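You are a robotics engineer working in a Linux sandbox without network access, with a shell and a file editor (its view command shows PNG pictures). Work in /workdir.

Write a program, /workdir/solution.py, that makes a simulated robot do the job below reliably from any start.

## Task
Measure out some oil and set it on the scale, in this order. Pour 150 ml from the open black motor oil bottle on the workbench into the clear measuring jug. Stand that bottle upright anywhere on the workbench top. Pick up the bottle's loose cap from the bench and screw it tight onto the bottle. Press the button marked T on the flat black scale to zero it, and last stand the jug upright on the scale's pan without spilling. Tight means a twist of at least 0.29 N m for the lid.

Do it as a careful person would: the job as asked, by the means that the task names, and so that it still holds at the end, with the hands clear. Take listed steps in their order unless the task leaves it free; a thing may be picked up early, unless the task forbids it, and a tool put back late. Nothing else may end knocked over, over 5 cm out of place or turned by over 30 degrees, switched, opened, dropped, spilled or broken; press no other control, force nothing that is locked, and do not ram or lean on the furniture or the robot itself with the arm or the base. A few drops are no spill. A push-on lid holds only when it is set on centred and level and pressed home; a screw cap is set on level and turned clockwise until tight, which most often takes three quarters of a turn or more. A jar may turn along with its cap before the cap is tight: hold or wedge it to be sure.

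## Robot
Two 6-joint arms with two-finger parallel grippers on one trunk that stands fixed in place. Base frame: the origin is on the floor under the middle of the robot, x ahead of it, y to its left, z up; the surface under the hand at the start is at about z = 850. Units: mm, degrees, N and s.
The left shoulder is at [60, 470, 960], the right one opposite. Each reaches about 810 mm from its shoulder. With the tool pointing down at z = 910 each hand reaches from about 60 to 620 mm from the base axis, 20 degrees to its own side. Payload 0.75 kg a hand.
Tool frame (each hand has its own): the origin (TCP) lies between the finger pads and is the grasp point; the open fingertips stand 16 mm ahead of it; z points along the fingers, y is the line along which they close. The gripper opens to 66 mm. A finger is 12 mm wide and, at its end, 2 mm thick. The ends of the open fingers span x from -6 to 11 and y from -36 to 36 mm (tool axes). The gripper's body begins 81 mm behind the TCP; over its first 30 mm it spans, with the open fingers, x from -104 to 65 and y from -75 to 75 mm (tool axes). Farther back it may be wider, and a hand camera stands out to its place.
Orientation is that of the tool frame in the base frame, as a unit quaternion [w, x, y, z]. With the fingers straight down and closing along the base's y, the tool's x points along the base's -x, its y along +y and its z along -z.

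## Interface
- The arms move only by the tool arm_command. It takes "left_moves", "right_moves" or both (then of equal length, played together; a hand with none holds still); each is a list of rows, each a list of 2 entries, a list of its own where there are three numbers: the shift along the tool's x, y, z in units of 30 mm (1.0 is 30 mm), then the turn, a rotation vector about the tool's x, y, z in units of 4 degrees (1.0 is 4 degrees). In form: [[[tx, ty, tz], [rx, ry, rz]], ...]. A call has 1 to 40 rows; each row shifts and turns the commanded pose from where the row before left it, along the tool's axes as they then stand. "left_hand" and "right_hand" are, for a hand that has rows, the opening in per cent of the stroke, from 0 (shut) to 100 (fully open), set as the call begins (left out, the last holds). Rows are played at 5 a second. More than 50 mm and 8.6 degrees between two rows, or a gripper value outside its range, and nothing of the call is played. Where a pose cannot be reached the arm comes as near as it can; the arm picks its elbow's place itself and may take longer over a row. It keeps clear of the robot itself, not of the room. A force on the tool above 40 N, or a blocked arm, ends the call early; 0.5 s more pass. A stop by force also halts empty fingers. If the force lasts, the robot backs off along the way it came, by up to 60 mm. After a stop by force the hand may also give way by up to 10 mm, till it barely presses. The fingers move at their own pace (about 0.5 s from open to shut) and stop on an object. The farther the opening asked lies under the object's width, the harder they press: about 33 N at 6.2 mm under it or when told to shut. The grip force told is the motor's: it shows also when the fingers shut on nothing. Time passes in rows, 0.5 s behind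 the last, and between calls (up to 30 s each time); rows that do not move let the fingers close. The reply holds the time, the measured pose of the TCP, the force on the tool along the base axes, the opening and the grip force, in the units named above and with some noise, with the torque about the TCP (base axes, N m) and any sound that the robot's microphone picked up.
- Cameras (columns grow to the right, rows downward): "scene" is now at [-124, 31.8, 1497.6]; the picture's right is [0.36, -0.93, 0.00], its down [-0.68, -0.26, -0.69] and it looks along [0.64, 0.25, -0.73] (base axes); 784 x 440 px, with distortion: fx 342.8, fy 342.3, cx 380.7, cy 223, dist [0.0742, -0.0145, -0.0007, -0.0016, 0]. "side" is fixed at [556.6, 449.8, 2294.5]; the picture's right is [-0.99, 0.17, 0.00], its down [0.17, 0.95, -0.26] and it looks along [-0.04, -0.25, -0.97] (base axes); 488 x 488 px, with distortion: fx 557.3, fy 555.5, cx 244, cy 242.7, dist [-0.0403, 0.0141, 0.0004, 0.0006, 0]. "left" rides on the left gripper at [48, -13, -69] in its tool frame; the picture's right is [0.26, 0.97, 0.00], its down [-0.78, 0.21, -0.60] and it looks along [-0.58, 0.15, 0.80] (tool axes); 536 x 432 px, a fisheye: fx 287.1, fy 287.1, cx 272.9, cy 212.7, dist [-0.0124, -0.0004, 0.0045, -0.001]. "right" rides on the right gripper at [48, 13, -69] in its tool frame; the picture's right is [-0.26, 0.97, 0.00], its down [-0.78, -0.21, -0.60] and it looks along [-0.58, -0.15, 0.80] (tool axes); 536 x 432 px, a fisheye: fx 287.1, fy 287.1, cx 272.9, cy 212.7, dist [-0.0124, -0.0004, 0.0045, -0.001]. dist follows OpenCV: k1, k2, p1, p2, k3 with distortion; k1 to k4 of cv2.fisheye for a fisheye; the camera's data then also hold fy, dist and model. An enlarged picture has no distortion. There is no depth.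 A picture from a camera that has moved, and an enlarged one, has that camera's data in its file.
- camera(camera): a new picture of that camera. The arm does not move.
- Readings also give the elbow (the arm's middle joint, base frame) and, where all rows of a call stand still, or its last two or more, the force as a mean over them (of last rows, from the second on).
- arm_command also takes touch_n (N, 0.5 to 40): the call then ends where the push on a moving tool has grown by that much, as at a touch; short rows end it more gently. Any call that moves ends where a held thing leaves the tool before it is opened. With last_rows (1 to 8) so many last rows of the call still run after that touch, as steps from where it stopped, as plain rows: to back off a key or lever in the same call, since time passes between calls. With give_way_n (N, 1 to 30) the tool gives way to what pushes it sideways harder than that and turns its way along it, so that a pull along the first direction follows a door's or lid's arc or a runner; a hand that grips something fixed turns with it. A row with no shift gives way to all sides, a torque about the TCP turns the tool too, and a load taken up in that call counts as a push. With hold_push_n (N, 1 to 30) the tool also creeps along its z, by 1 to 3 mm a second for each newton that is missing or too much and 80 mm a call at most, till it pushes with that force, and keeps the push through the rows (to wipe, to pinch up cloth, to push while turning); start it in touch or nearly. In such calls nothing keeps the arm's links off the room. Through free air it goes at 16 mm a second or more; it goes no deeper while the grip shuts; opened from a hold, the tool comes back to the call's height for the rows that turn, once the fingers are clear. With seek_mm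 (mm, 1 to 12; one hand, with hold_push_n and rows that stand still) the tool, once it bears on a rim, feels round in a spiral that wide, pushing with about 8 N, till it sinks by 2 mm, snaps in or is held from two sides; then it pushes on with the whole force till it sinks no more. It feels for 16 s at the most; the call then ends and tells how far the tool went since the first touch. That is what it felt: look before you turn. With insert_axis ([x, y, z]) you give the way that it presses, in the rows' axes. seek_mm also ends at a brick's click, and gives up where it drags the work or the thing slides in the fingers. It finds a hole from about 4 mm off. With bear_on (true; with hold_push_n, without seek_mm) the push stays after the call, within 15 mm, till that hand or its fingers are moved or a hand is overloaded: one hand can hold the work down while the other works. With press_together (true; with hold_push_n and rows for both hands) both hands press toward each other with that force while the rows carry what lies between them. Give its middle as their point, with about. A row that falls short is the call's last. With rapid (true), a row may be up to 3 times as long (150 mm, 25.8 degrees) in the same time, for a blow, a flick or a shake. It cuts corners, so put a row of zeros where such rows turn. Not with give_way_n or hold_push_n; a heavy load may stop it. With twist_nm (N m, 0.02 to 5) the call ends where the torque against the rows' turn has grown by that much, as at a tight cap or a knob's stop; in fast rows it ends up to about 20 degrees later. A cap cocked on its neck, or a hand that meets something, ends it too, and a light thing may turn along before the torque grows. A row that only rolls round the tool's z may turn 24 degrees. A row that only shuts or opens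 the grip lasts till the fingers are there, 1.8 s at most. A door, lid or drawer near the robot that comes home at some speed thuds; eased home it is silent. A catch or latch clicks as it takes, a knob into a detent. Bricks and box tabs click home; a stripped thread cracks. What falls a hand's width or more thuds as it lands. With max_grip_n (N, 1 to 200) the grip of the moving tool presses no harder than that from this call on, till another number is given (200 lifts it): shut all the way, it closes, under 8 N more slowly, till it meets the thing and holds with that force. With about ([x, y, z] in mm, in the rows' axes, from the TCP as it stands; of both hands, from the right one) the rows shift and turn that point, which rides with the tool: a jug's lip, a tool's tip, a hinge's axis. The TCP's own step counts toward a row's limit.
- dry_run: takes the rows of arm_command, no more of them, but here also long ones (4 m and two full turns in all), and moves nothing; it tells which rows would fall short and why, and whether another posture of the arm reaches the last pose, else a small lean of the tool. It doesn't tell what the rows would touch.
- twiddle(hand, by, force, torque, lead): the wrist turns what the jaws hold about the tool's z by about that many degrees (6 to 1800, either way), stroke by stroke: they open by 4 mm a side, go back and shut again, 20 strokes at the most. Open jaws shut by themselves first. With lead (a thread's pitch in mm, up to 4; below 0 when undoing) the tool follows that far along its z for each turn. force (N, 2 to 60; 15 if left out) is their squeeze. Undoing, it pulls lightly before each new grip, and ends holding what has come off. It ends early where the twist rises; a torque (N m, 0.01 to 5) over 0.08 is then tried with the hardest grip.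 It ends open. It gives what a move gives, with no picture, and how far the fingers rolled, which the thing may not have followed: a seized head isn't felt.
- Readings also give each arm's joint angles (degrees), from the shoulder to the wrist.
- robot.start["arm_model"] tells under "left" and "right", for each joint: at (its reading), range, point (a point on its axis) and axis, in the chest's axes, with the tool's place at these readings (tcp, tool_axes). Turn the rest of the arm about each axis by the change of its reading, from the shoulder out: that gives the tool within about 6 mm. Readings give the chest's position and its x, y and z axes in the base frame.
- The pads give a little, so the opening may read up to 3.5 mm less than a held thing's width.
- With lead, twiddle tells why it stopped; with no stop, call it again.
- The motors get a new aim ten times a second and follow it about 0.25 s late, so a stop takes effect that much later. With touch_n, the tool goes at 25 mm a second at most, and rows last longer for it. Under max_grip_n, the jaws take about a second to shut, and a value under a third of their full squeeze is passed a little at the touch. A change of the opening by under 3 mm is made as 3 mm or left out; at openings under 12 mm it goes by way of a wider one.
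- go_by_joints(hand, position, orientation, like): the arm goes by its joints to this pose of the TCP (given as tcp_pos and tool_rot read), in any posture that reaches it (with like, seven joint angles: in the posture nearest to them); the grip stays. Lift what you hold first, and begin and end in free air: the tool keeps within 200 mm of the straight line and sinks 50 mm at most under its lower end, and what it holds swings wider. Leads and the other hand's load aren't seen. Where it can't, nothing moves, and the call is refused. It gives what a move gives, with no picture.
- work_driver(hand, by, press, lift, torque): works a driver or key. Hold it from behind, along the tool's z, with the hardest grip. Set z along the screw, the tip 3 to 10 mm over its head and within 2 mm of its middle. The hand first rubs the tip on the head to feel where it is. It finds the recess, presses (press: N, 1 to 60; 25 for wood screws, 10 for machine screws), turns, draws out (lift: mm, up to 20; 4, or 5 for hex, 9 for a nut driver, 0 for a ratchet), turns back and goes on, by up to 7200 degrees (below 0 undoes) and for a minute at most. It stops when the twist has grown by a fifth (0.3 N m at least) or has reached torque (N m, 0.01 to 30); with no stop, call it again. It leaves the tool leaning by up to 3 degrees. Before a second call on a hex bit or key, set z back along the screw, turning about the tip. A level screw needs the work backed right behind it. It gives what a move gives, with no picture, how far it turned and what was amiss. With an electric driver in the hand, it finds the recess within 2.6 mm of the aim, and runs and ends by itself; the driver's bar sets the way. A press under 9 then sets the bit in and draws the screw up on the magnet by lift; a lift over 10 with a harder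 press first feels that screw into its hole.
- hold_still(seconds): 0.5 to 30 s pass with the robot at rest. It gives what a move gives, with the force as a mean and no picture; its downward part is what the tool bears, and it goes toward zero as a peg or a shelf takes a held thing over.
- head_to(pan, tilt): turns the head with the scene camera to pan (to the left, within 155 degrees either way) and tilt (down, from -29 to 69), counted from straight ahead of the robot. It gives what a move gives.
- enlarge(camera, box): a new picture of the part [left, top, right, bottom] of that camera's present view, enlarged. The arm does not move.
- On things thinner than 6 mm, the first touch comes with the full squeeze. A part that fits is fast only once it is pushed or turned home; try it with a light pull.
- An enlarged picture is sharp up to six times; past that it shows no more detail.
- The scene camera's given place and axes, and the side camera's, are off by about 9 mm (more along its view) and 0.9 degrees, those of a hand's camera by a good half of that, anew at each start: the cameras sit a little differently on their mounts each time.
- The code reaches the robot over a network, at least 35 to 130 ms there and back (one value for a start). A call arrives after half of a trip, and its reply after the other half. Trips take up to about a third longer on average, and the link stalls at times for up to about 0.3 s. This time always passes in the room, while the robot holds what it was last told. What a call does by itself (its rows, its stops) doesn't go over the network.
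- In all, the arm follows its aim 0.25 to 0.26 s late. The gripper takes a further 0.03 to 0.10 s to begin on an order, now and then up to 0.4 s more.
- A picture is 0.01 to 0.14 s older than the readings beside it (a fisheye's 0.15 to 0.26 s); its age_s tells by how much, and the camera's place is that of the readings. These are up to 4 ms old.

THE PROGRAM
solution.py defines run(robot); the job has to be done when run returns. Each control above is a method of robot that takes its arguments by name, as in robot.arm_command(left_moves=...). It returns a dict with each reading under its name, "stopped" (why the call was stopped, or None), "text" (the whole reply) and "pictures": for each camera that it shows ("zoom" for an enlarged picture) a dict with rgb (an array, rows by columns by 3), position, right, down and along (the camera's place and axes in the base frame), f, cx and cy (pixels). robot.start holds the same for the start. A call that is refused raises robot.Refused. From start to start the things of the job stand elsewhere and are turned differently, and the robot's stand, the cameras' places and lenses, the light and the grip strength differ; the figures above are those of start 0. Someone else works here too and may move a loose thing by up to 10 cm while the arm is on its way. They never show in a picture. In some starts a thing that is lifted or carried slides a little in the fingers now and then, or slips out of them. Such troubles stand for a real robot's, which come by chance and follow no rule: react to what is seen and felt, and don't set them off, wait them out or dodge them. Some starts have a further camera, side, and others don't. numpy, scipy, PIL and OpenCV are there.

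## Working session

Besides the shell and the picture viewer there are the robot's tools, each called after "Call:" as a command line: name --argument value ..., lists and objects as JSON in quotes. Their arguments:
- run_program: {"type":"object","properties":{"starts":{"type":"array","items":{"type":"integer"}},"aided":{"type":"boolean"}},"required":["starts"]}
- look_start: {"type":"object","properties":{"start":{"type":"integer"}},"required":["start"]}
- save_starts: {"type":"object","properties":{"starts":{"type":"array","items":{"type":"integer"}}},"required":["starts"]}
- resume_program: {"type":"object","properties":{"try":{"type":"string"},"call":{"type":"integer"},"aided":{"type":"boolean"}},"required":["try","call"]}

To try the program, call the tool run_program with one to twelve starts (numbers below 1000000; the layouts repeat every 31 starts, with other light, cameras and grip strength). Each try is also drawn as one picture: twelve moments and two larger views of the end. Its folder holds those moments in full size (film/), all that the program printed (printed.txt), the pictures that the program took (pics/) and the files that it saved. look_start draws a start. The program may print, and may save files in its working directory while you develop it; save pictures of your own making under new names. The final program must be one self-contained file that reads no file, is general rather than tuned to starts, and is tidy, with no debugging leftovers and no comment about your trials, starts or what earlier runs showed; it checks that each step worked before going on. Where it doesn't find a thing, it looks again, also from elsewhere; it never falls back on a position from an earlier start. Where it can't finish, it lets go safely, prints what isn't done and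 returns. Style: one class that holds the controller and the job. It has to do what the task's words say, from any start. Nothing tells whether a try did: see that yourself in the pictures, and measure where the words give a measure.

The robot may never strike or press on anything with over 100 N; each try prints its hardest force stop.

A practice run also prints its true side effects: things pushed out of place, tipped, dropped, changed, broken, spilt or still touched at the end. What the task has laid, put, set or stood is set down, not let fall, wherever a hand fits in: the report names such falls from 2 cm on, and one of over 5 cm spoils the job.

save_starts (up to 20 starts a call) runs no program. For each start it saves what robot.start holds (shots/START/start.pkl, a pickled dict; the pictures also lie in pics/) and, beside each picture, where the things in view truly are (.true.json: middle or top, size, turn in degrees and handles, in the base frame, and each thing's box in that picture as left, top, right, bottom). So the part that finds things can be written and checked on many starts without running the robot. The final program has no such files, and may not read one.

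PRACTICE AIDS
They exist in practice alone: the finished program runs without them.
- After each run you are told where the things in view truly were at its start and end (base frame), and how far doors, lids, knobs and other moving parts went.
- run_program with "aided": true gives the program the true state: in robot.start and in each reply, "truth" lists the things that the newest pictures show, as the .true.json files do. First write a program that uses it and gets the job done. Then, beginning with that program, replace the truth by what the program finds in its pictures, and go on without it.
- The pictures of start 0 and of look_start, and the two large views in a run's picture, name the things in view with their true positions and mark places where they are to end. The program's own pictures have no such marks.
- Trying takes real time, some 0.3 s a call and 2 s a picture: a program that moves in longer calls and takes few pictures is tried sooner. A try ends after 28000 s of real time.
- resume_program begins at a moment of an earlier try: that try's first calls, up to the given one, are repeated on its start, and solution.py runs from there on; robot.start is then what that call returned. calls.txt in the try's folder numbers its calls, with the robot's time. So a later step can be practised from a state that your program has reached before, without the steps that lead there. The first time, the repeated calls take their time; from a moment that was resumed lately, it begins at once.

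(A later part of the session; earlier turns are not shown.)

```bash
cd /workdir && cat src/60_handling.py src/57_plan.py
```

```text
    # ------------------------------------------------------------ taking and setting down

    def come_down(self, hand, pose, ignore=()):
        """Swing over a pose, high above the things, and go down to it."""
        rating, top, _ = self.way_down(hand, pose, ignore)
        if rating < 0.3:
            raise RuntimeError(f"the {hand} hand has no free way down")
        self.swing(hand, top)
        self.go(hand, pose, within=3.0)

    def rise(self, hand):
        """Go straight up as far as the arm can, and on to a height above all things."""
        pose, joints = self.pose(hand), self.joints(hand)
        least = min(0.6, self.ease(hand, joints[None]) - 0.1)
        for clear in np.arange(SAFE_Z - pose[0][2], 10, -15):
            if self.ease(hand, self.follow(hand, [raised(pose, clear)], joints)) > least:
                self.move(hand, raised(pose, min(clear, 25)), speed=40.0)
                self.move(hand, raised(pose, clear), speed=80.0)
                break
        top = self.way_down(hand, self.pose(hand))[1]
        if top is not None and self.pose(hand)[0][2] < SAFE_Z - 15:
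            self.move(hand, top)

    def descend(self, hand, goal, heights):
        """Come down on a pose in corrected stretches; the soft arm stays back where it is met."""
        def short_of(stop):
            off = self.pose(hand)[0] - stop[0]
            return max(np.linalg.norm(off[:2]), off[2], -off[2] / 2.5)

        for height in heights:
            stop = raised(goal, height)
            for within in (3.5 if height else 1.5, 6, 6, 6):
                self.move(hand, stop, speed=40.0)
                if short_of(stop) < within:
                    break
            else:
                raise RuntimeError(f"something is in the {hand} hand's way")

    def shut_on(self, name, hand, widths=None):
        """Shut the fingers on a thing, and check that they stop at its width."""
        least, most = widths or GRIPS[name][1]
        if not least < self.grip(hand, 0, 6) < most:
            raise RuntimeError(f"the fingers did not close on the {name} as they should")

    def take(self, name, hand, grasp):
        """Grip a standing thing from above, after a look at it from close by."""
        self.grip(hand, GRIPS[name][0], 1)
        self.come_down(hand, raised(compose(self.things[name], grasp), HOVER), [name])
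        at = compose(self.look_down_at(name, hand), grasp)
        self.go(hand, raised(at, 35), speed=50.0, within=1.5)
        self.descend(hand, at, (23, 11, 0))
        self.shut_on(name, hand)
        self.held[hand] = name, relative(self.pose(hand), self.things[name])

    def held_pose(self, hand):
        return compose(self.pose(hand), self.held[hand][1])

    def holding_at(self, hand, pose):
        """The tool's pose that gives the held thing this pose."""
        return compose(pose, inverse(self.held[hand][1]))

    def check_held(self, hand):
        """See from the head how the held thing has slid or swivelled; returns how far it slid."""
        (name, lie), tool = self.held[hand], self.pose(hand)
        cam = self.zoom_on(name, self.held_pose(hand), 14)
        edges = self.models[name]["edges"] @ lie[1].T
        edges[:, 0] += lie[0]
        down = unit(-UP @ tool[1] * [1, 0, 1])
        guesses = [nudged(tool, np.r_[drop * down, 0, swivel, 0])
                   for swivel in (0, 7, -7, 15, -15, 26, -26) for drop in range(0, 41, 8)]
        for count in (6, len(guesses)):
            pose, fit = fit_outline(cam, dict(THINGS[name], edges=edges), guesses[:count],
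                                    [4, 1.5, 4, 1.5, 3, 1.5])
            if fit > 1.45:
                break
        if fit < 0.95:
            return 0.0
        self.held[hand] = name, relative(tool, compose(pose, lie))
        return gap(tool, pose)[0]

    def lift(self, hand):
        """Lift the thing just gripped clear of where it stands; returns how far it slid."""
        name, slid = self.held[hand][0], 0.0
        for _ in range(3):
            self.go(hand, self.holding_at(hand, raised(self.things[name], LIFT)), speed=40.0,
                    within=4.0)
            slid += self.check_held(hand)
            if self.held_pose(hand)[0][2] > self.things[name][0][2] + LIFT - 10:
                return slid
        raise RuntimeError(f"the {name} did not come up with the hand")

    def pick_up(self, name, hand, take):
        """Take a thing and lift it; if it slides in the fingers, stand it again for a new grip."""
        for tries_left in (2, 1, 0):
            take()
            if name == "cap" or self.lift(hand) < 11 or not tries_left:
                return
            self.set_down(hand, self.things[name])
            self.rise(hand)

    def set_down(self, hand, goal):
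        """Lower the held thing, which hangs over its goal, till the arm stays back, and let go."""
        name = self.held[hand][0]
        if name != "cap":
            self.check_held(hand)
        for aim in (8, 8, -4, -8, -12, -16, -20):
            self.move(hand, self.holding_at(hand, raised(goal, aim)), speed=25 if aim > 0 else 12)
            height = self.held_pose(hand)[0][2] - goal[0][2]
            if height > aim + (10 if aim > 0 else 3.5):
                break
        if height > 40:
            raise RuntimeError(f"the {name} could not be set down")
        self.things[name] = standing(self.held_pose(hand)[0], heading_of(goal), goal[0][2])
        self.let_go(hand)

    def let_go(self, hand):
        self.relax(hand)
        self.grip(hand, 30 if self.state[hand + "_opening"] < 10 else 66)
        self.held.pop(hand, None)

    def carry(self, hand, goal):
        """Take the held thing upright to just over its goal: the cap over the top, others low."""
        name = self.held[hand][0]
        if name == "cap":
            self.rise(hand)
            self.come_down(hand, self.holding_at(hand, raised(goal, 20)), [name])
        else:
            self.go(hand, *[self.holding_at(hand, pose) for pose in self.carry_path(name, goal)],
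                    speed=70.0, spin=20.0, within=6.0)

    def put_back(self, hand):
        """Stand the held thing where it was taken from, or near there if that place is taken."""
        name = self.held[hand][0]
        self.refresh(*[other for other in self.things if other != name])
        home = self.things[name]
        if self.room(placed(home, thing_points(name)), [name, "bench"]) < 3:
            home = standing(next(iter(self.free_spots(name, 75)), home[0]), heading_of(home))
        if name == "cap":
            self.carry(hand, home)
        else:
            self.check_held(hand)
            height = max(self.held_pose(hand)[0][2] - home[0][2], LIFT)
            self.go(hand, *[self.holding_at(hand, raised(home, z)) for z in (height, LIFT)],
                    speed=70.0, spin=20.0, within=6.0)
        self.set_down(hand, home)

    def shift(self, name, choice):
        """Take a standing thing to another place with the chosen hand and grasp."""
        if choice is None:
            raise RuntimeError(f"the {name} is out of reach")
        hand, grasp, goal = choice
        self.pick_up(name, hand, lambda: self.take(name, hand, grasp))
        others = [other for other in self.things if other != name]
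        self.expect_in_place(*others)
        self.carry(hand, goal)
        self.expect_in_place(*[other for other in others if gap(self.things[other], goal)[0] < 150])
        self.set_down(hand, goal)
        self.rise(hand)
        self.park(hand)
        self.find(name)

    def bottle_options(self, goal):
        """Hands, grips on the neck and goals for standing the bottle either way round at a goal."""
        bottle = self.things["bottle"]
        goals = sorted(either_way(goal), key=lambda end: gap(bottle, end)[1])
        return [(hand, grasp, end) for hand in HANDS
                for grasp in neck_grasps(self.radial(hand, bottle)) for end in goals]

    def jug_choice(self, place):
        """A hand, a pinch and a goal for taking the jug to a place, or None."""
        jug, options = self.things["jug"], []
        for more, hand in itertools.product((0, 40, -40), HANDS):
            swing = self.radial(hand, (place, jug[1])) - self.radial(hand, jug)
            goal = standing(place, heading_of(jug) + swing + more, place[2])
            if self.room(placed(goal, thing_points("jug")), ["jug", "bench", "scale"]) > 15:
                options += [(hand, grasp, goal) for grasp in rim_grasps(self.radial(hand, jug))]
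        options.sort(key=lambda entry: -round(tilt_of(entry[1])))
        return self.choose_grasp("jug", options)

    def cap_choice(self):
        """How the left hand can take the cap from straight above, or None."""
        grasps = cap_grasps(self.radial("left", self.things["cap"]))
        return self.choose_grasp("cap", itertools.product(["left"], grasps, [None]))

    def cap_options(self):
        """Hands, grips and goals that take the cap to where it can be had from straight above."""
        def handy(goal):
            with self.supposing(cap=goal):
                return self.cap_choice() is not None

        goals = filter(handy, map(standing, self.free_spots("cap", 60)))
        for goal in itertools.islice(goals, 12):
            for hand in HANDS:
                for grasp in cap_grasps(self.radial(hand, self.things["cap"]), (30, 45, 0)):
                    yield hand, grasp, goal

    def rearrangements(self):
        """Other poses of the bottle and the jug that the hands can bring about, simplest first."""
        for bottle in filter(None, (self.things["bottle"], self.place_clear_of("jug"))):
            yield bottle, self.things["jug"]
            for aside, inset in itertools.product((170, -170, 440, 520), (92, 110, 190)):
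                place = [self.strip[1] - inset, self.things["scale"][0][1] + aside, BENCH_Z]
                with self.supposing(bottle=bottle):
                    choice = self.jug_choice(np.array(place))
                if choice is not None:
                    yield bottle, choice[2]

    def make_way_for(self, plan):
        """Give a plan's result, after moving the bottle or the jug if it has none as they stand."""
        result = plan()
        if result is not None:
            return result
        for bottle, jug in itertools.islice(self.rearrangements(), 1, None):
            with self.supposing(bottle=bottle, jug=jug):
                helps = plan() is not None
            if helps:
                self.put_bottle_at(bottle)
                if gap(jug, self.things["jug"])[0] > 15:
                    self.shift("jug", self.jug_choice(jug[0]))
                return plan()
        return None

    def put_bottle_at(self, place):
        """Shift the bottle to a place unless it is there, and count its ends as they are there."""
        if place is None:
            raise RuntimeError("there is no free place to work with the bottle")
        if gap(self.things["bottle"], place)[0] > 0:
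            self.shift("bottle", self.choose_grasp("bottle", self.bottle_options(place)))
        self.things["bottle"] = min(either_way(self.things["bottle"]),
                                    key=lambda pose: gap(pose, place)[1])

    # ------------------------------------------------------------ thinking moves through

    @contextlib.contextmanager
    def supposing(self, **places):
        """Think for a while as if things stood in other places."""
        present, self.things = self.things, {**self.things, **places}
        try:
            yield
        finally:
            self.things = present

    def follow(self, hand, poses, joints):
        """The joint angles along straight moves through poses, or None where they break off."""
        arm, path = self.arms[hand], [joints]
        here = arm_chain(arm, joints)[2:]
        for pose in poses:
            distance, angle = gap(here, pose)
            count = int(max(distance / 25, angle / 8)) + 1
            for i in range(1, count + 1):
                joints = arm_joints(arm, blend(here, pose, i / count), path[-1])
                if joints is None or np.abs(joints - path[-1]).max() > 45:
                    return None
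                path.append(joints)
            here = pose

    def ease(self, hand, path):
        """How well joint angles keep from their ends and from a straight wrist; 1 is enough."""
        if path is None:
            return -9.0
        low, high = self.arms[hand]["range"].T
        return float(min((path - low).min() / 10, (high - path).min() / 10,
                         (np.abs(path[:, 4]).min() - 8) / 10, (160 - path[:, 2].max()) / 10,
                         (path[:, 2].min() - 15) / 15))

    def swept(self, hand, path, tool_points):
        """Points of the forearm and of what rides on the tool, along joint angles."""
        parts = []
        for joints in path:
            elbow, wrist, *tool = arm_chain(self.arms[hand], joints)
            side = unit(np.cross(wrist - elbow, UP))
            under = unit(np.cross(wrist - elbow, side))
            parts += [placed(tool, tool_points)]
            parts += [np.linspace(elbow, wrist, 16) + 38 * v for v in (side, -side, under, -under)]
        return np.concatenate(parts)

    def rate(self, hand, path, tool_points, ignore=()):
        """Rate a path by its joints and its distance from things; 1 is enough."""
        ease = self.ease(hand, path)
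        if ease < 0.5:
            return ease
        return min(ease, self.room(self.swept(hand, path, tool_points), ignore) / 15)

    def rate_sight(self, path):
        """Rate how well the pouring arm keeps out of the head's view of the oil; 1 is enough."""
        eye = self.overview["p"]
        oil = meet_level(eye, self.things["jug"][0] + 15 * UP - eye, BENCH_Z)
        hidden = meet_level(eye, self.swept("left", path, HAND_WITH_BOTTLE) - eye, BENCH_Z)
        return (np.linalg.norm(hidden - oil, axis=1).min() - 55) / 15

    def pour_ways(self):
        """The ways to tip the bottle over the jug, rated and with the best first."""
        rated = []
        for lift in (0, 55, 125):
            for heading in (-40, -25, -55, -10, -70):
                way = self.things["jug"][0], heading, lift
                poses = [compose(pour_pose(way, tilt), SIDE_GRASP) for tilt in (0, 30, 55, 80, 110)]
                joints = arm_joints(self.arms["left"], poses[0])
                if joints is not None and joints[4] < 0:
                    path = self.follow("left", poses, joints)
                    rating = self.rate("left", path, HAND_WITH_BOTTLE, ["bottle"])
                    if rating > 0:
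                        rated.append((min(rating, self.rate_sight(path[len(path) // 2:])), way))
        return sorted(rated, key=lambda entry: -min(entry[0], 1.0))

    def choose_way(self, ways, joints):
        """The best of the ways for a bottle that is held at these joint angles, with its rating."""
        best = -9.0, None
        for rating, way in ways:
            if min(rating, 1.0) > max(best[0], 0.3):
                start = compose(pour_pose(way, 0), SIDE_GRASP)
                place, axes = arm_chain(self.arms["left"], joints)[2:]
                path = self.follow("left", [(at_height(place, start[0][2]), axes), start], joints)
                rating = min(rating, self.rate("left", path, HAND_WITH_BOTTLE, ["bottle"]))
                if rating > best[0] and path is not None and path[-1, 4] < 0:
                    best = rating, way
        return best

    def rate_side_grasp(self, bottle, ways):
        """Rate taking a bottle that stands like this from the side and pouring from it."""
        grasp = compose(bottle, SIDE_GRASP)
        joints = arm_joints(self.arms["left"], raised(grasp, 170))
        if joints is None or abs(joints[3]) > 50 or joints[4] > 0:
            return -9.0
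        down = self.follow("left", [grasp, raised(grasp, 40)], joints)
        rating = self.rate("left", down, OPEN_HAND, ["bottle"])
        return rating if rating < 0.5 else min(rating, self.choose_way(ways, down[-1])[0])

    def rate_place(self, bottle):
        """Rate a place for the bottle by the room that it leaves and by the reach to its mouth."""
        points = placed(bottle, thing_points("bottle"))
        reach = np.linalg.norm((bottle[0] - self.arms["left"]["shoulder"])[:2])
        rating = min(self.room(points, ["bottle", "bench"]) / 25, (490 - reach) / 20,
                     (points[:, 0].min() - self.strip[0]) / 10)
        if "cap" not in self.things:
            return rating
        from_cap = np.linalg.norm((points - self.things["cap"][0])[:, :2], axis=1).min()
        return min(rating, from_cap / 70)

    def rate_hold(self, bottle):
        """Rate a place for capping, where the right hand has to hold the bottle from the side."""
        rating = self.rate_place(bottle)
        grasp = compose(bottle, HOLD_GRASP)
        joints = arm_joints(self.arms["right"], raised(grasp, 135))
        if joints is None or rating < 0.5:
            return min(rating, 0.0)
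        path = self.follow("right", [grasp], joints)
        return min(rating, self.rate("right", path, OPEN_HAND, ["bottle"]))

    def bottle_places(self):
        """Poses of the bottle that point at the left shoulder, rated and with the best first."""
        shoulder = self.arms["left"]["shoulder"]
        poses = [standing(shoulder + level(angle) * reach, angle + askew)
                 for askew in (0, -12, 12) for reach in (440, 420, 460, 400)
                 for angle in range(-70, 25, 3)]
        return sorted([(min(self.rate_place(pose), 1.5), pose) for pose in poses],
                      key=lambda entry: -round(entry[0], 1))

    def place_for_pouring(self, ways):
        """A pose from which the bottle can be poured and in which its cap can be set on."""
        for pose in either_way(self.things["bottle"]):
            if min(self.rate_place(pose), self.rate_side_grasp(pose, ways)) >= 0.8:
                return pose
        best = 0.4, None
        for rating, pose in self.bottle_places():
            if min(rating, 0.95) > best[0]:
                best = max(best, (min(rating, self.rate_side_grasp(pose, ways)), pose),
                           key=lambda entry: entry[0])
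        return best[1]

    def place_clear_of(self, name):
        """A pose of the bottle in which its cap can be set on, well away from another thing."""
        poses = [pose for pose in [self.things["bottle"]] if self.rate_place(pose) >= 0.4]
        poses += [pose for rating, pose in self.bottle_places() if rating >= 0.7]
        return max(poses, key=lambda pose: min(gap(pose, self.things[name])[0], 220), default=None)

    def place_for_tightening(self):
        """A pose of the bottle that both hands reach and that leaves the jug its way to the pan."""
        left, right = (self.arms[hand]["shoulder"] for hand in HANDS)
        spots = [left + level(angle) * reach for reach in (440, 455, 468, 415, 390, 365)
                 for angle in range(-66, -24, 2)]
        poses = [standing(spot, bearing(spot - right) + askew)
                 for askew in (0, 15, -15, 30, -30, 45) for spot in spots]
        rated = [(self.rate_hold(pose) + 0.7, pose) for pose in either_way(self.things["bottle"])]
        rated += [(min(self.rate_hold(pose), 1.3), pose) for pose in poses]
        for rating, pose in sorted(rated, key=lambda entry: -round(entry[0], 1))[:6]:
            with self.supposing(bottle=pose):
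                if self.rate_hold(pose) >= 0.65 and self.jug_choice(self.pan()) is not None:
                    return pose
        return None

    def pan(self):
        return placed(self.things["scale"], PAN)

    def radial(self, hand, pose):
        """The heading from a shoulder to a standing thing, in that thing's axes."""
        return bearing(pose[0] - self.arms[hand]["shoulder"]) - heading_of(pose)

    def way_down(self, hand, pose, ignore=(), tool_points=OPEN_HAND):
        """The best way down to a pose from above all things: rating, top pose and end joints."""
        arm, best = self.arms[hand], (-9.0, None, None)
        inward = unit(at_height(arm["shoulder"] - pose[0], 0))
        for back in (0, 40, 80, 120, 170):
            top = at_height(pose[0] + back * inward, max(SAFE_Z, pose[0][2])), pose[1]
            joints = arm_joints(arm, top)
            path = None if joints is None else self.follow(hand, [pose], joints)
            rating = self.rate(hand, path, tool_points, ignore)
            if rating > best[0] + 0.1:
                best = rating, top, path[-1]
            if rating >= 1.2:
                break
        return best

    def rate_grasp(self, name, hand, grasp, stops):
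        """Rate coming down on a thing, taking it through these poses and leaving it at the last."""
        poses = [compose(pose, grasp) for pose in
                 (raised(stops[0], HOVER), *stops, raised(stops[-1], HOVER))]
        joints = arm_joints(self.arms[hand], poses[0])
        path = None if joints is None else self.follow(hand, poses[1:], joints)
        rating = self.rate(hand, path, OPEN_HAND, [name, "bench", "scale"])
        if rating < 0.6:
            return rating
        return min(rating, (path[:, 2].min() - 8) / 36, self.way_down(hand, poses[0], [name])[0])

    def choose_grasp(self, name, options):
        """The first good one, or else the best, of options made of a hand, a grasp and a goal."""
        @functools.cache
        def route(x, y, z, heading):
            goal = standing([x, y], heading, z)
            return [goal] if name == "cap" else [start, *self.carry_path(name, goal), goal]

        start, best = self.things[name], (0.6, None)
        for hand, grasp, goal in options:
            rating = self.rate_grasp(name, hand, grasp, [start])
            if goal is not None and rating > best[0]:
                stops = route(*goal[0], heading_of(goal))
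                rating = min(rating, self.rate_grasp(name, hand, grasp, stops))
            best = max(best, (rating, (hand, grasp, goal)), key=lambda entry: entry[0])
            if best[0] >= 1.2:
                break
        return best[1]

    def carry_path(self, name, goal):
        """Poses that take a standing thing to a goal as low as the things between them allow."""
        start, best = self.things[name], (-np.inf, None)
        across = np.cross(UP, unit(goal[0] - start[0] + 1e-6))
        for lift, aside in itertools.product((LIFT, 46, 80, 125, 170), (0, 50, -50, 100, -100)):
            middle = blend(start, goal, 0.5)
            top = max(start[0][2], goal[0][2]) + lift
            poses = [(at_height(place, top), axes) for place, axes in
                     (start, (middle[0] + aside * across, middle[1]), goal)]
            stops = [blend(a, b, share) for a, b in zip(poses, poses[1:])
                     for share in np.linspace(0, 1, 8)]
            rooms = [self.room(placed(pose, thing_points(name)), [name, "bench"]) for pose in stops]
            spare = min(rooms) - min(18.0, rooms[0] - 2, rooms[-1] - 2)
            best = max(best, (spare, poses), key=lambda entry: entry[0])
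            if spare >= 0:
                break
        return best[1]

    def free_spots(self, name, radius):
        """Places on the blue strip with this much room round them, the nearest to a thing first."""
        spots = level_grid((self.strip[0] + 35, self.strip[1] - 40), (-560, 650), BENCH_Z, 30.0)
        spots = [spot for spot in spots.reshape(-1, 3)
                 if self.room(spot + UP * np.c_[[15, 80, 140]], [name, "bench"]) > radius]
        return sorted(spots, key=lambda spot: np.linalg.norm(spot - self.things[name][0]))
```

```bash
cd /workdir && cat src/50_control.py src/30_fit.py
```

```text
class OilJob:
    """The robot's controller and the job."""

    def __init__(self, robot):
        self.robot = robot
        self.state = dict(robot.start)
        self.arms = {hand: arm_of(robot.start, hand) for hand in HANDS}
        self.errors = {hand: np.zeros(17) for hand in HANDS}
        self.loads = {hand: np.zeros(6) for hand in HANDS}
        self.head_error = np.zeros(6)
        self.matched = []
        self.overview = self.tiles = self.grid = self.chart = self.chart_error = None
        self.strip, self.fixtures, self.things, self.models = None, [], {}, dict(THINGS)
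        self.held = {}
        self.empty_jug, self.oil_ml, self.poured = None, 0.0, False

    # ------------------------------------------------------------ readings and moves

    def call(self, name, **arguments):
        reply = getattr(self.robot, name)(**arguments)
        self.state.update(reply)
        return reply

    def joints(self, hand):
        return np.array(self.state[hand + "_joint angles"], float)[JOINTS]

    def read_pose(self, hand):
        w, x, y, z = self.state[hand + "_tool_rot"]
        return (np.array(self.state[hand + "_tcp_pos"], float),
                Rotation.from_quat([x, y, z, w]).as_matrix())

    def pose(self, hand):
        """Where the tool truly is."""
        return corrected(self.arms[hand], self.joints(hand), self.errors[hand],
                         self.read_pose(hand))

    def torques(self, hand):
        return joint_torques(self.arms[hand], self.joints(hand),
                             self.state[hand + "_contact_force"], self.state[hand + "_moment"])

    def aim(self, hand, pose, like):
        """The joint readings at which the tool truly has this pose, or nearly, at full stretch."""
        arm, errors = self.arms[hand], self.errors[hand]
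        place, axes = relative(arm_foot(arm, errors), pose)
        reach = place - axes[:, 2] * arm["tool"] - arm["shoulder"]
        beyond = np.clip(np.linalg.norm(reach) + 8 - arm["upper"] - arm["fore"], 0, 25)
        joints = arm_joints(arm, (place - beyond * unit(reach), axes), like)
        if joints is None:
            raise RuntimeError(f"a pose is out of the {hand} arm's reach")
        return joints - errors[:6]

    def joint_path(self, hand, poses, speed, spin):
        """Joint readings, a row apart, from here through true poses at mm and degrees a second."""
        here = self.pose(hand)
        path = [self.aim(hand, here, self.joints(hand))]
        for pose in poses:
            distance, angle = gap(here, pose)
            count = int(max(1, np.ceil(5 * distance / speed), np.ceil(5 * angle / spin)))
            for i in range(1, count + 1):
                path.append(self.aim(hand, blend(here, pose, i / count), path[-1]))
            here = pose

    def rows_for(self, hand, commands):
        """The rows that lead from the first of these commanded joint angles through the others."""
        rows, poses = [], [arm_chain(self.arms[hand], joints)[2:] for joints in commands]
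        for before, after in zip(poses, poses[1:]):
            distance, angle = gap(before, after)
            stops = [blend(before, after, share)
                     for share in np.linspace(0, 1, int(max(distance / 48, angle / 8.3)) + 2)]
            rows += [[(shift / 30).tolist(), (turn_vector(axes) / 4).tolist()]
                     for shift, axes in map(relative, stops, stops[1:])]
        return rows

    def note_sliding(self, hand, travel):
        """Learn what the joints bear apart from friction, from those that have just slid."""
        friction = joint_friction(self.arms[hand], self.joints(hand))
        self.loads[hand] = np.where(np.abs(travel) > 0.8, self.torques(hand)
                                    + np.sign(travel) * friction, self.loads[hand])

    def play(self, hand, rows, **options):
        """Play rows; returns why they were stopped, or None."""
        for first in range(0, len(rows), 40):
            reply = self.call("arm_command", **{hand + "_moves": rows[first:first + 40]}, **options)
            if hand in self.held and ("left the tool" in (reply["stopped"] or "") or
                                      reply[hand + "_opening"] < GRIPS[self.held[hand][0]][1][0]):
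                raise RuntimeError(f"the {self.held.pop(hand)[0]} slipped from the hand")
            if reply["stopped"]:
                return reply["stopped"]
        return None

    def lead(self, hand, path, push):
        """Play a joint path, leading each joint by its friction and by a downward push."""
        arm, torque, travel = self.arms[hand], self.torques(hand), np.zeros(6)
        friction = joint_friction(arm, path[0])
        load = np.clip(self.loads[hand], torque - friction, torque + friction)
        commands = [path[0] - GIVE * torque]
        for joints, step in zip(path[1:], np.diff(path, axis=0)):
            friction = joint_friction(arm, joints)
            torque = np.clip(torque - 20 * friction * step, load - friction, load + friction)
            travel = np.where(travel * step > 0, travel + step, step)
            commands.append(joints - GIVE * torque)
        commands -= np.outer(np.linspace(0, push, len(path)),
                             GIVE * joint_torques(arm, path[-1], UP, 0 * UP))
        stopped = self.play(hand, self.rows_for(hand, commands))
        self.note_sliding(hand, travel * (np.abs(self.joints(hand) - path[-1]) < 0.6))
        return stopped

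    def move(self, hand, *poses, speed=120.0, spin=30.0, push=0.0):
        """Move through true poses; returns why that was stopped, or None.

        In an arm that is nearly straight, friction alone can read as too much force. So there the
        move goes on after a stop, as long as it makes headway.
        """
        path, stalls = self.joint_path(hand, poses, speed, spin), 0
        while (stopped := self.lead(hand, path, push)) and self.joints(hand)[2] < 56:
            passed = int(np.abs(path[:-1] - self.joints(hand)).max(1).argmin())
            stalls = 0 if passed else stalls + 1
            if stalls > 2:
                break
            path = np.vstack([self.joints(hand), path[passed + 1:]])
        return stopped

    def roll(self, hand, angle, step, **options):
        """Turn the wrist's last joint alone, by up to this many degrees a row."""
        count = int(np.ceil(abs(angle) / step))
        return self.play(hand, [[[0.0, 0.0, 0.0], [0.0, 0.0, angle / count / 4]]
                                for _ in range(count)], **options)

    def relax(self, hand):
        """Stop pressing on what the hand touches, and stay there."""
        self.play(hand, self.rows_for(hand, self.joints(hand) - GIVE * np.linspace(
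            self.torques(hand), self.loads[hand], 4)))

    def settle(self, hand, pose, within):
        """Take up what the joints' friction has left of a move."""
        for _ in range(5):
            distance, angle = gap(self.pose(hand), pose)
            if (distance < within and angle < 0.5 * within) or self.move(hand, pose, speed=40.0):
                return

    def go(self, hand, *poses, within=2.5, **pace):
        """Move through free air and come to rest at the last pose."""
        stopped = self.move(hand, *poses, **pace)
        if stopped:
            raise RuntimeError(f"the {hand} arm was stopped on its way: {stopped}")
        self.settle(hand, poses[-1], within)

    def set_joints(self, hand, joints, splits=3):
        """Go to these joint readings, by way of higher postures between if that is refused."""
        arm, before = self.arms[hand], self.joints(hand)
        position, axes = arm_chain(arm, joints)[2:]
        x, y, z, w = Rotation.from_matrix(axes).as_quat().tolist()
        try:
            reply = self.call("go_by_joints", hand=hand, position=position.tolist(),
                              orientation=[w, x, y, z], like=np.insert(joints, 2, 0.0).tolist())
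        except self.robot.Refused:
            if not splits:
                raise
            halfway = (before + joints) / 2
            halfway[1] = min(before[1], joints[1])
            while arm_chain(arm, halfway)[2][2] < SAFE_Z + 25 and halfway[1] > -45:
                halfway[1] -= 2
            for stop in (halfway, joints):
                self.set_joints(hand, stop, splits - 1)
            return
        if reply["stopped"]:
            raise RuntimeError(f"the {hand} arm was stopped on its way: {reply['stopped']}")
        self.note_sliding(hand, self.joints(hand) - before)

    def swing(self, hand, pose):
        """Go to a pose by the joints, high over the bench, into the unflipped wrist posture."""
        self.set_joints(hand, self.aim(hand, pose, None))

    def grip(self, hand, opening, rows=4, **options):
        """Set the opening in mm; returns the opening that the fingers got to."""
        self.play(hand, [STILL] * rows, **{hand + "_hand": min(100.0, opening / 0.66)}, **options)
        return self.state[hand + "_opening"]

    def polar_pose(self, hand, outward, radius, z, heading=0.0, lean=0.0, roll=0.0):
        """A pose given from the shoulder; angles count toward the arm's own side."""
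        shoulder = self.arms[hand]["shoulder"]
        side = np.sign(shoulder[1])
        return (at_height(shoulder + level(side * outward) * radius, z),
                tool_axes(side * (outward + heading), lean, side * roll))

    def park(self, hand):
        self.swing(hand, self.polar_pose(hand, 35, 260, BENCH_Z + 350))

    # ------------------------------------------------------------ pictures

    def look(self):
        """A new overview from the head camera."""
        self.overview = camera_of(self.call("camera", camera="scene")["pictures"]["scene"])
        return shifted(self.overview, self.head_error)

    def enlarge_raw(self, pixel, half):
        rows, columns = self.overview["rgb"].shape[:2]
        wide = half * columns / rows
        u, v = np.clip(pixel[0], wide, columns - wide), np.clip(pixel[1], half, rows - half)
        box = [int(round(x)) for x in (u - wide, v - half, u + wide, v + half)]
        return camera_of(self.call("enlarge", camera="scene", box=box)["pictures"]["zoom"])

    def enlarge(self, points, margin=10):
        """An enlarged picture from the head camera that holds these points."""
        uv = project(shifted(self.overview, self.head_error), np.reshape(points, (-1, 3)))
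        low, high = uv.min(0), uv.max(0)
        rows, columns = self.overview["rgb"].shape[:2]
        half = max((high - low) * [rows / columns, 1]) / 2 + margin
        half = np.clip(half, rows / 12, rows / 2)
        return shifted(self.enlarge_raw((low + high) / 2, half), self.head_error)

    def hand_picture(self, hand):
        self.call("hold_still", seconds=0.5)
        return camera_of(self.call("camera", camera=hand)["pictures"][hand])

    def hand_view(self, hand, raw):
        return hand_camera(self.arms[hand], self.joints(hand), self.errors[hand], raw)

    # ------------------------------------------------------------ calibration

    def chart_bench(self):
        """Photograph the blue strip of the bench and keep the pattern of its paint."""
        coarse = level_grid((150, 800), (-700, 800), BENCH_Z, 5.0)
        image, seen = drape([self.look()], coarse)
        blue = blueness(blur(image, 1.0))
        paint = (blue > 0.4 * np.percentile(blue[seen], 90)) & seen
        paint = cv2.morphologyEx(paint.astype(np.uint8), cv2.MORPH_OPEN, disc(13))
        if paint.sum() < 2000:
            raise RuntimeError("the workbench is not in view")
        middle = np.median(coarse[paint > 0][:, 0])
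        self.tiles = [self.enlarge_raw(project(self.overview, [middle, y, BENCH_Z]), 66)
                      for y in (330, 100, -130, -360, -590, 560)]
        self.grid = level_grid((middle - 220, middle + 220), (-720, 720), BENCH_Z)
        self.draw_chart()

    def draw_chart(self):
        tiles = [shifted(tile, self.head_error) for tile in self.tiles]
        self.chart = paint_pattern(*drape(tiles, self.grid))[0]
        self.chart_error = self.head_error.copy()

    def match_picture(self, hand, raw):
        """Match a hand picture to the bench's chart and keep the matches for the calibration."""
        cam = self.hand_view(hand, raw)
        near = np.abs(self.grid[0, :, 1] - cam["p"][1]) < 520
        found = register(cam, self.grid[:, near], np.ascontiguousarray(self.chart[:, near]))
        if found is None:
            return False
        sights, targets = found
        head = shifted(self.overview, self.chart_error)
        self.matched.append({"hand": hand, "joints": self.joints(hand), "cam": raw,
                             "sights": sights, "head": unit(targets - head["p"]) @ head["R"],
                             "weights": match_weights(cam, sights, targets)})
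        return True

    def match_misfit(self, match, head_error, errors):
        head = shifted(self.overview, head_error)
        cam = hand_camera(self.arms[match["hand"]], match["joints"], errors, match["cam"])
        targets = meet_level(head["p"], match["head"] @ head["R"].T, BENCH_Z)
        return match["weights"] @ bench_misfit(cam, match["sights"], targets)

    def solve_calibration(self):
        """Fit the head camera's, the joints' and the mounts' errors to all matches."""
        arm_spread = [0.8, 0.8, 0.8, 2.5, 2, 2.5, 4, 4, 3, 0.3, 0.3, 5, 5, 6, 0.4, 0.4, 0.4]
        spread = np.r_[9, 9, 9, 0.7, 0.7, 0.7, arm_spread, arm_spread]
        place = {"left": np.s_[6:23], "right": np.s_[23:40]}

        def parts(x):
            return [self.match_misfit(m, x[:6], x[place[m["hand"]]]) for m in self.matched]

        x = np.r_[self.head_error, self.errors["left"], self.errors["right"]]
        while self.matched:
            x = least_squares(lambda x: np.concatenate(parts(x) + [x / spread]), x,
                              x_scale=spread, max_nfev=12).x
            badness = [np.sqrt(np.mean(part ** 2)) for part in parts(x)]
            if max(badness) < 2.0:
                break
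            del self.matched[int(np.argmax(badness))]
        self.head_error = x[:6]
        self.errors = {hand: x[place[hand]] for hand in HANDS}

    def calibrate(self):
        """Let both hand cameras see the bench from several postures, high above the things."""
        self.call("head_to", pan=6.0, tilt=47.0)
        for hand in HANDS:
            self.park(hand)
        self.chart_bench()
        postures = [(-35, 350, 0, 0, 0), (-35, 370, 0, 0, 85), (-30, 400, 0, 0, -85),
                    (-50, 470, -10, 25, 0), (-25, 330, -55, 35, 0), (-35, 520, 0, 80, 150),
                    (-5, 400, 0, 10, 140), (-45, 430, 35, 35, -120), (-15, 450, -35, 70, -140)]
        for hand in HANDS:
            for outward, radius, heading, lean, roll in postures:
                z = BENCH_Z + 290 + 0.7 * lean
                self.swing(hand, self.polar_pose(hand, outward, radius, z, heading, lean, roll))
                self.match_picture(hand, self.hand_picture(hand))
            self.park(hand)
        self.solve_calibration()
        for hand in HANDS:
            if sum(match["hand"] == hand for match in self.matched) < 4:
                raise RuntimeError(f"the {hand} hand camera could not be matched to the bench")
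        self.draw_chart()


# ---------------------------------------------------------------- fitting outlines

def mesh_edges(grid):
    """Convex edges of a mesh of rings: middles, vectors and the normals of the two faces."""
    after = np.roll(grid, -1, 1)
    normals = unit(np.cross(after[:-1] - grid[1:], after[1:] - grid[:-1]))
    centres = (grid[:-1] + grid[1:] + after[:-1] + after[1:]) / 4
    kinds = [(grid[:-1], grid[1:], np.roll(normals, 1, 1), normals,
              centres - np.roll(centres, 1, 1)),
             (grid[1:-1], after[1:-1], normals[:-1], normals[1:], centres[1:] - centres[:-1])]
    edges = [np.stack([(a + b) / 2, b - a, n, m], -2)[((m - n) * step).sum(-1) > 1e-6]
             for a, b, n, m, step in kinds]
    return np.concatenate(edges)


def finer(table, step):
    """A table of rows that begin with a radius and a height, filled in to this spacing."""
    table = np.array(table, float)
    parts = [np.linspace(a, b, int(np.hypot(*(b - a)[:2]) / step) + 1, endpoint=False)
             for a, b in zip(table[:-1], table[1:])]
    return np.concatenate(parts + [table[-1:]])


def rounded(table, count=72, step=3.0):
    """Rings from rows of half length, height, half width and corner radius, from the bottom up."""
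    around = level(np.r_[0, np.arange(0.5, 360), 360])
    rings = []
    for length, z, width, corner in finer(table, step):
        ring = np.sign(around.round(9)) * [length - corner, width - corner, 0] + corner * around
        way = np.r_[0, np.cumsum(np.linalg.norm(np.diff(ring, axis=0), axis=1))]
        marks = np.linspace(0, way[-1], count, endpoint=False)
        rings.append(np.stack([np.interp(marks, way, v) for v in ring.T], -1) + z * UP)
    return np.array(rings)


def lathe(profile, count=72, step=3.0):
    """The rings of a round thing with this profile of radii and heights."""
    return rounded([(r, z, r, r) for r, z in profile], count, step)


def outline(edges, eye):
    """Points, outward normals and lengths of the line where a mesh turns away from the eye."""
    sight = unit(eye - edges[:, 0])
    a, b = (edges[:, 2] * sight).sum(1), (edges[:, 3] * sight).sum(1)
    on = a * b < 0
    edges, sight = edges[on], sight[on]
    normals = unit(np.abs(b[on, None]) * edges[:, 2] + np.abs(a[on, None]) * edges[:, 3])
    lengths = np.abs((np.cross(normals, sight) * edges[:, 1]).sum(1))
    keep = lengths > 0.2
    return edges[keep, 0], normals[keep], lengths[keep]


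def sample(image, uv):
    uv = np.asarray(uv, np.float32)
    flat = uv.reshape(-1, uv.shape[-2], 2)
    values = cv2.remap(image, flat[..., 0], flat[..., 1], cv2.INTER_LINEAR,
                       borderMode=cv2.BORDER_REPLICATE)
    return values.reshape(uv.shape[:-1] + image.shape[2:])


def seen_outline(cam, edges, pose):
    """The outline within a picture: own points, pixels, normals, pixels a mm and lengths."""
    points, normals, lengths = outline(edges, local(pose, cam["p"]))
    uv = project(cam, placed(pose, points))
    along = np.cross(normals, unit(points - local(pose, cam["p"])))
    tangents = project(cam, placed(pose, points + 0.1 * along)) - uv
    outward = project(cam, placed(pose, points + 0.1 * normals)) - uv
    across = unit(tangents[:, ::-1] * [1, -1])
    scale = (across * outward).sum(1) * 10
    inside = in_view(cam, uv, 4)
    return [v[inside] for v in (points, uv, across * np.sign(scale)[:, None], np.abs(scale),
                                lengths)]


def hidden(cam, points):
    """Which points lie behind the camera's blockers."""
    blockers = cam.get("blockers", np.empty((0, 3))) - cam["p"]
    sights = points - cam["p"]
    depths = unit(sights) @ blockers.T
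    return (((blockers ** 2).sum(1) - depths ** 2 < 11 ** 2)
            & (depths < np.linalg.norm(sights, axis=1)[:, None] - 8)).any(1)


def find_edges(image, uv, across, reach, strength):
    """How many pixels outward the best edge lies from each point, and how strong it is."""
    steps = np.linspace(-1, 1, 2 * int(np.max(reach, initial=2)) + 9)
    offsets = steps * (np.reshape(reach, (-1, 1)) + 1.5)
    spots = uv[:, None] + offsets[..., None] * across[:, None]
    sideways = across[:, None, ::-1] * [1, -1]
    rise = sum(sample(image, spots + side + across[:, None])
               - sample(image, spots + side - across[:, None])
               for side in (-1.5 * sideways, 0, 1.5 * sideways)) / 3
    power = strength(rise)
    peaks = (power[:, 1:-1] >= power[:, :-2]) & (power[:, 1:-1] > power[:, 2:])
    rated = power[:, 1:-1] * peaks * np.exp(-1.2 * steps[1:-1] ** 2)
    rows, best = np.arange(len(uv)), rated.argmax(1) + 1
    fine = peak_offset(power[rows, best - 1], power[rows, best], power[rows, best + 1])
    shift = offsets[rows, best] + np.clip(fine, -1, 1) * (offsets[:, 1] - offsets[:, 0])
    return shift, power[rows, best] * (rated.max(1, initial=0) > 0)


def edge_directions(image, faint):
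    """Each pixel's edge direction at twice its angle, with a length that nears 1 on clear edges."""
    du, dv = (cv2.Sobel(image, cv2.CV_32F, *order, scale=0.25).reshape(*image.shape[:2], -1)
              for order in ((1, 0), (0, 1)))
    field = np.stack([(du * du - dv * dv).sum(-1), (2 * du * dv).sum(-1)], -1)
    return field / ((du * du + dv * dv).sum(-1) + faint ** 2)[..., None]


def doubled(across):
    u, v = across.T
    return np.c_[u * u - v * v, 2 * u * v]


def agreement(cam, thing, field, pose):
    """How well a thing's outline lies along the edges of a picture; 1 is enough."""
    points, uv, across, _, lengths = seen_outline(cam, thing["edges"], pose)
    if len(uv) < 8:
        return 0.0
    shown = lengths * ~hidden(cam, placed(pose, points))
    whole = outline(thing["edges"], local(pose, cam["p"]))[2].sum()
    along = (sample(field, uv) * doubled(across)).sum(1)
    return float(along @ shown / max(shown.sum(), whole / 2) / 0.38)


def snap_outline(cam, thing, image, pose, spread, reaches):
    """Draw a thing's outline onto the nearest edges; also gives the share of it that meets one."""
    spread, change = np.array(spread, float), np.zeros(6)
    free = np.flatnonzero(spread > 0)
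    for reach in reaches:
        now = nudged(pose, change)
        points, uv, across, scale, lengths = seen_outline(cam, thing["edges"], now)
        if len(uv) < 8:
            return pose, 0.0
        shift, power = find_edges(image, uv, across, reach * scale, thing["strength"])
        moves = [project(cam, placed(nudged(pose, change + 0.1 * step), points)) - uv
                 for step in np.eye(6)[free]]
        slopes, misses = 10 * (np.array(moves) * across).sum(-1).T / scale[:, None], shift / scale
        shown = lengths * ~hidden(cam, placed(now, points))
        trust, step = shown * np.clip(power, 0, 1), np.zeros(len(free))
        for width in reach * np.array([1.0, 0.6, 0.4, 0.3, 0.25, 0.25]):
            w = trust / (1 + ((misses - slopes @ step) / width) ** 2) ** 2 / 2
            step = np.linalg.solve((slopes.T * w) @ slopes + np.diag(spread[free] ** -2),
                                   (slopes.T * w) @ misses - change[free] / spread[free] ** 2)
        change[free] += step
    met = trust @ (np.abs(misses - slopes @ step) < 0.7)
    return nudged(pose, change), met / max(shown.sum(), lengths.sum() / 2)


def fit_outline(cam, thing, guesses, spread, reaches=(6, 4, 2, 1.2)):
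    """A thing's best pose in a picture from these guesses, and how well it fits; 1 is enough."""
    image = thing["image"](cam["rgb"])
    field = blur(edge_directions(image, thing["faint"]), 0.6)
    poses, shares = zip(*[snap_outline(cam, thing, image, guess, spread, reaches)
                          for guess in guesses])
    fits = np.array([agreement(cam, thing, field, pose) for pose in poses])
    merits = fits / 5 + shares
    best = np.argmax(merits > merits.max() - 0.02)
    return poses[best], float(fits[best])


def search(cam, thing, x_range, y_range, step, count, z=BENCH_Z):
    """The best separate standing poses in an area, by how their outlines lie along edges."""
    grid = level_grid(x_range, y_range, z, step)
    field = edge_directions(thing["image"](cam["rgb"]), thing["faint"])
    per_mm = cam["f"][0] / np.linalg.norm(grid.mean((0, 1)) - cam["p"])
    field = blur(field, max(0.4 * step * per_mm, 0.6))
    found = []
    for rows in np.array_split(grid, 1 + int(np.ptp(x_range) / 110), 0):
        for block in np.array_split(rows, 1 + int(np.ptp(y_range) / 110), 1):
            spots = block.reshape(-1, 3)
            middle = spots.mean(0)
            for yaw in np.arange(0, thing["period"], 2 * step):
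                pose = standing(middle, yaw, z)
                points, uv, across, _, lengths = seen_outline(cam, thing["edges"], pose)
                if len(uv) < 20:
                    continue
                way = np.cumsum(lengths)
                pick = np.searchsorted(way, np.linspace(0, 0.999, 150) * way[-1])
                points, uv = placed(pose, points[pick]), uv[pick]
                slopes = np.array([project(cam, points + axis) - uv for axis in np.eye(3)[:2]])
                values = sample(field, uv + np.tensordot((spots - middle)[:, :2], slopes, 1))
                scores = values.reshape(len(spots), -1) @ doubled(across[pick]).ravel()
                found.append((scores.max(), spots[scores.argmax()], yaw))
    best = []
    for _, spot, yaw in sorted(found, key=lambda entry: -entry[0]):
        if len(best) < count and all(np.linalg.norm(spot - other[0]) > 30 for other in best):
            best.append(standing(spot, yaw, z))
    return best
```

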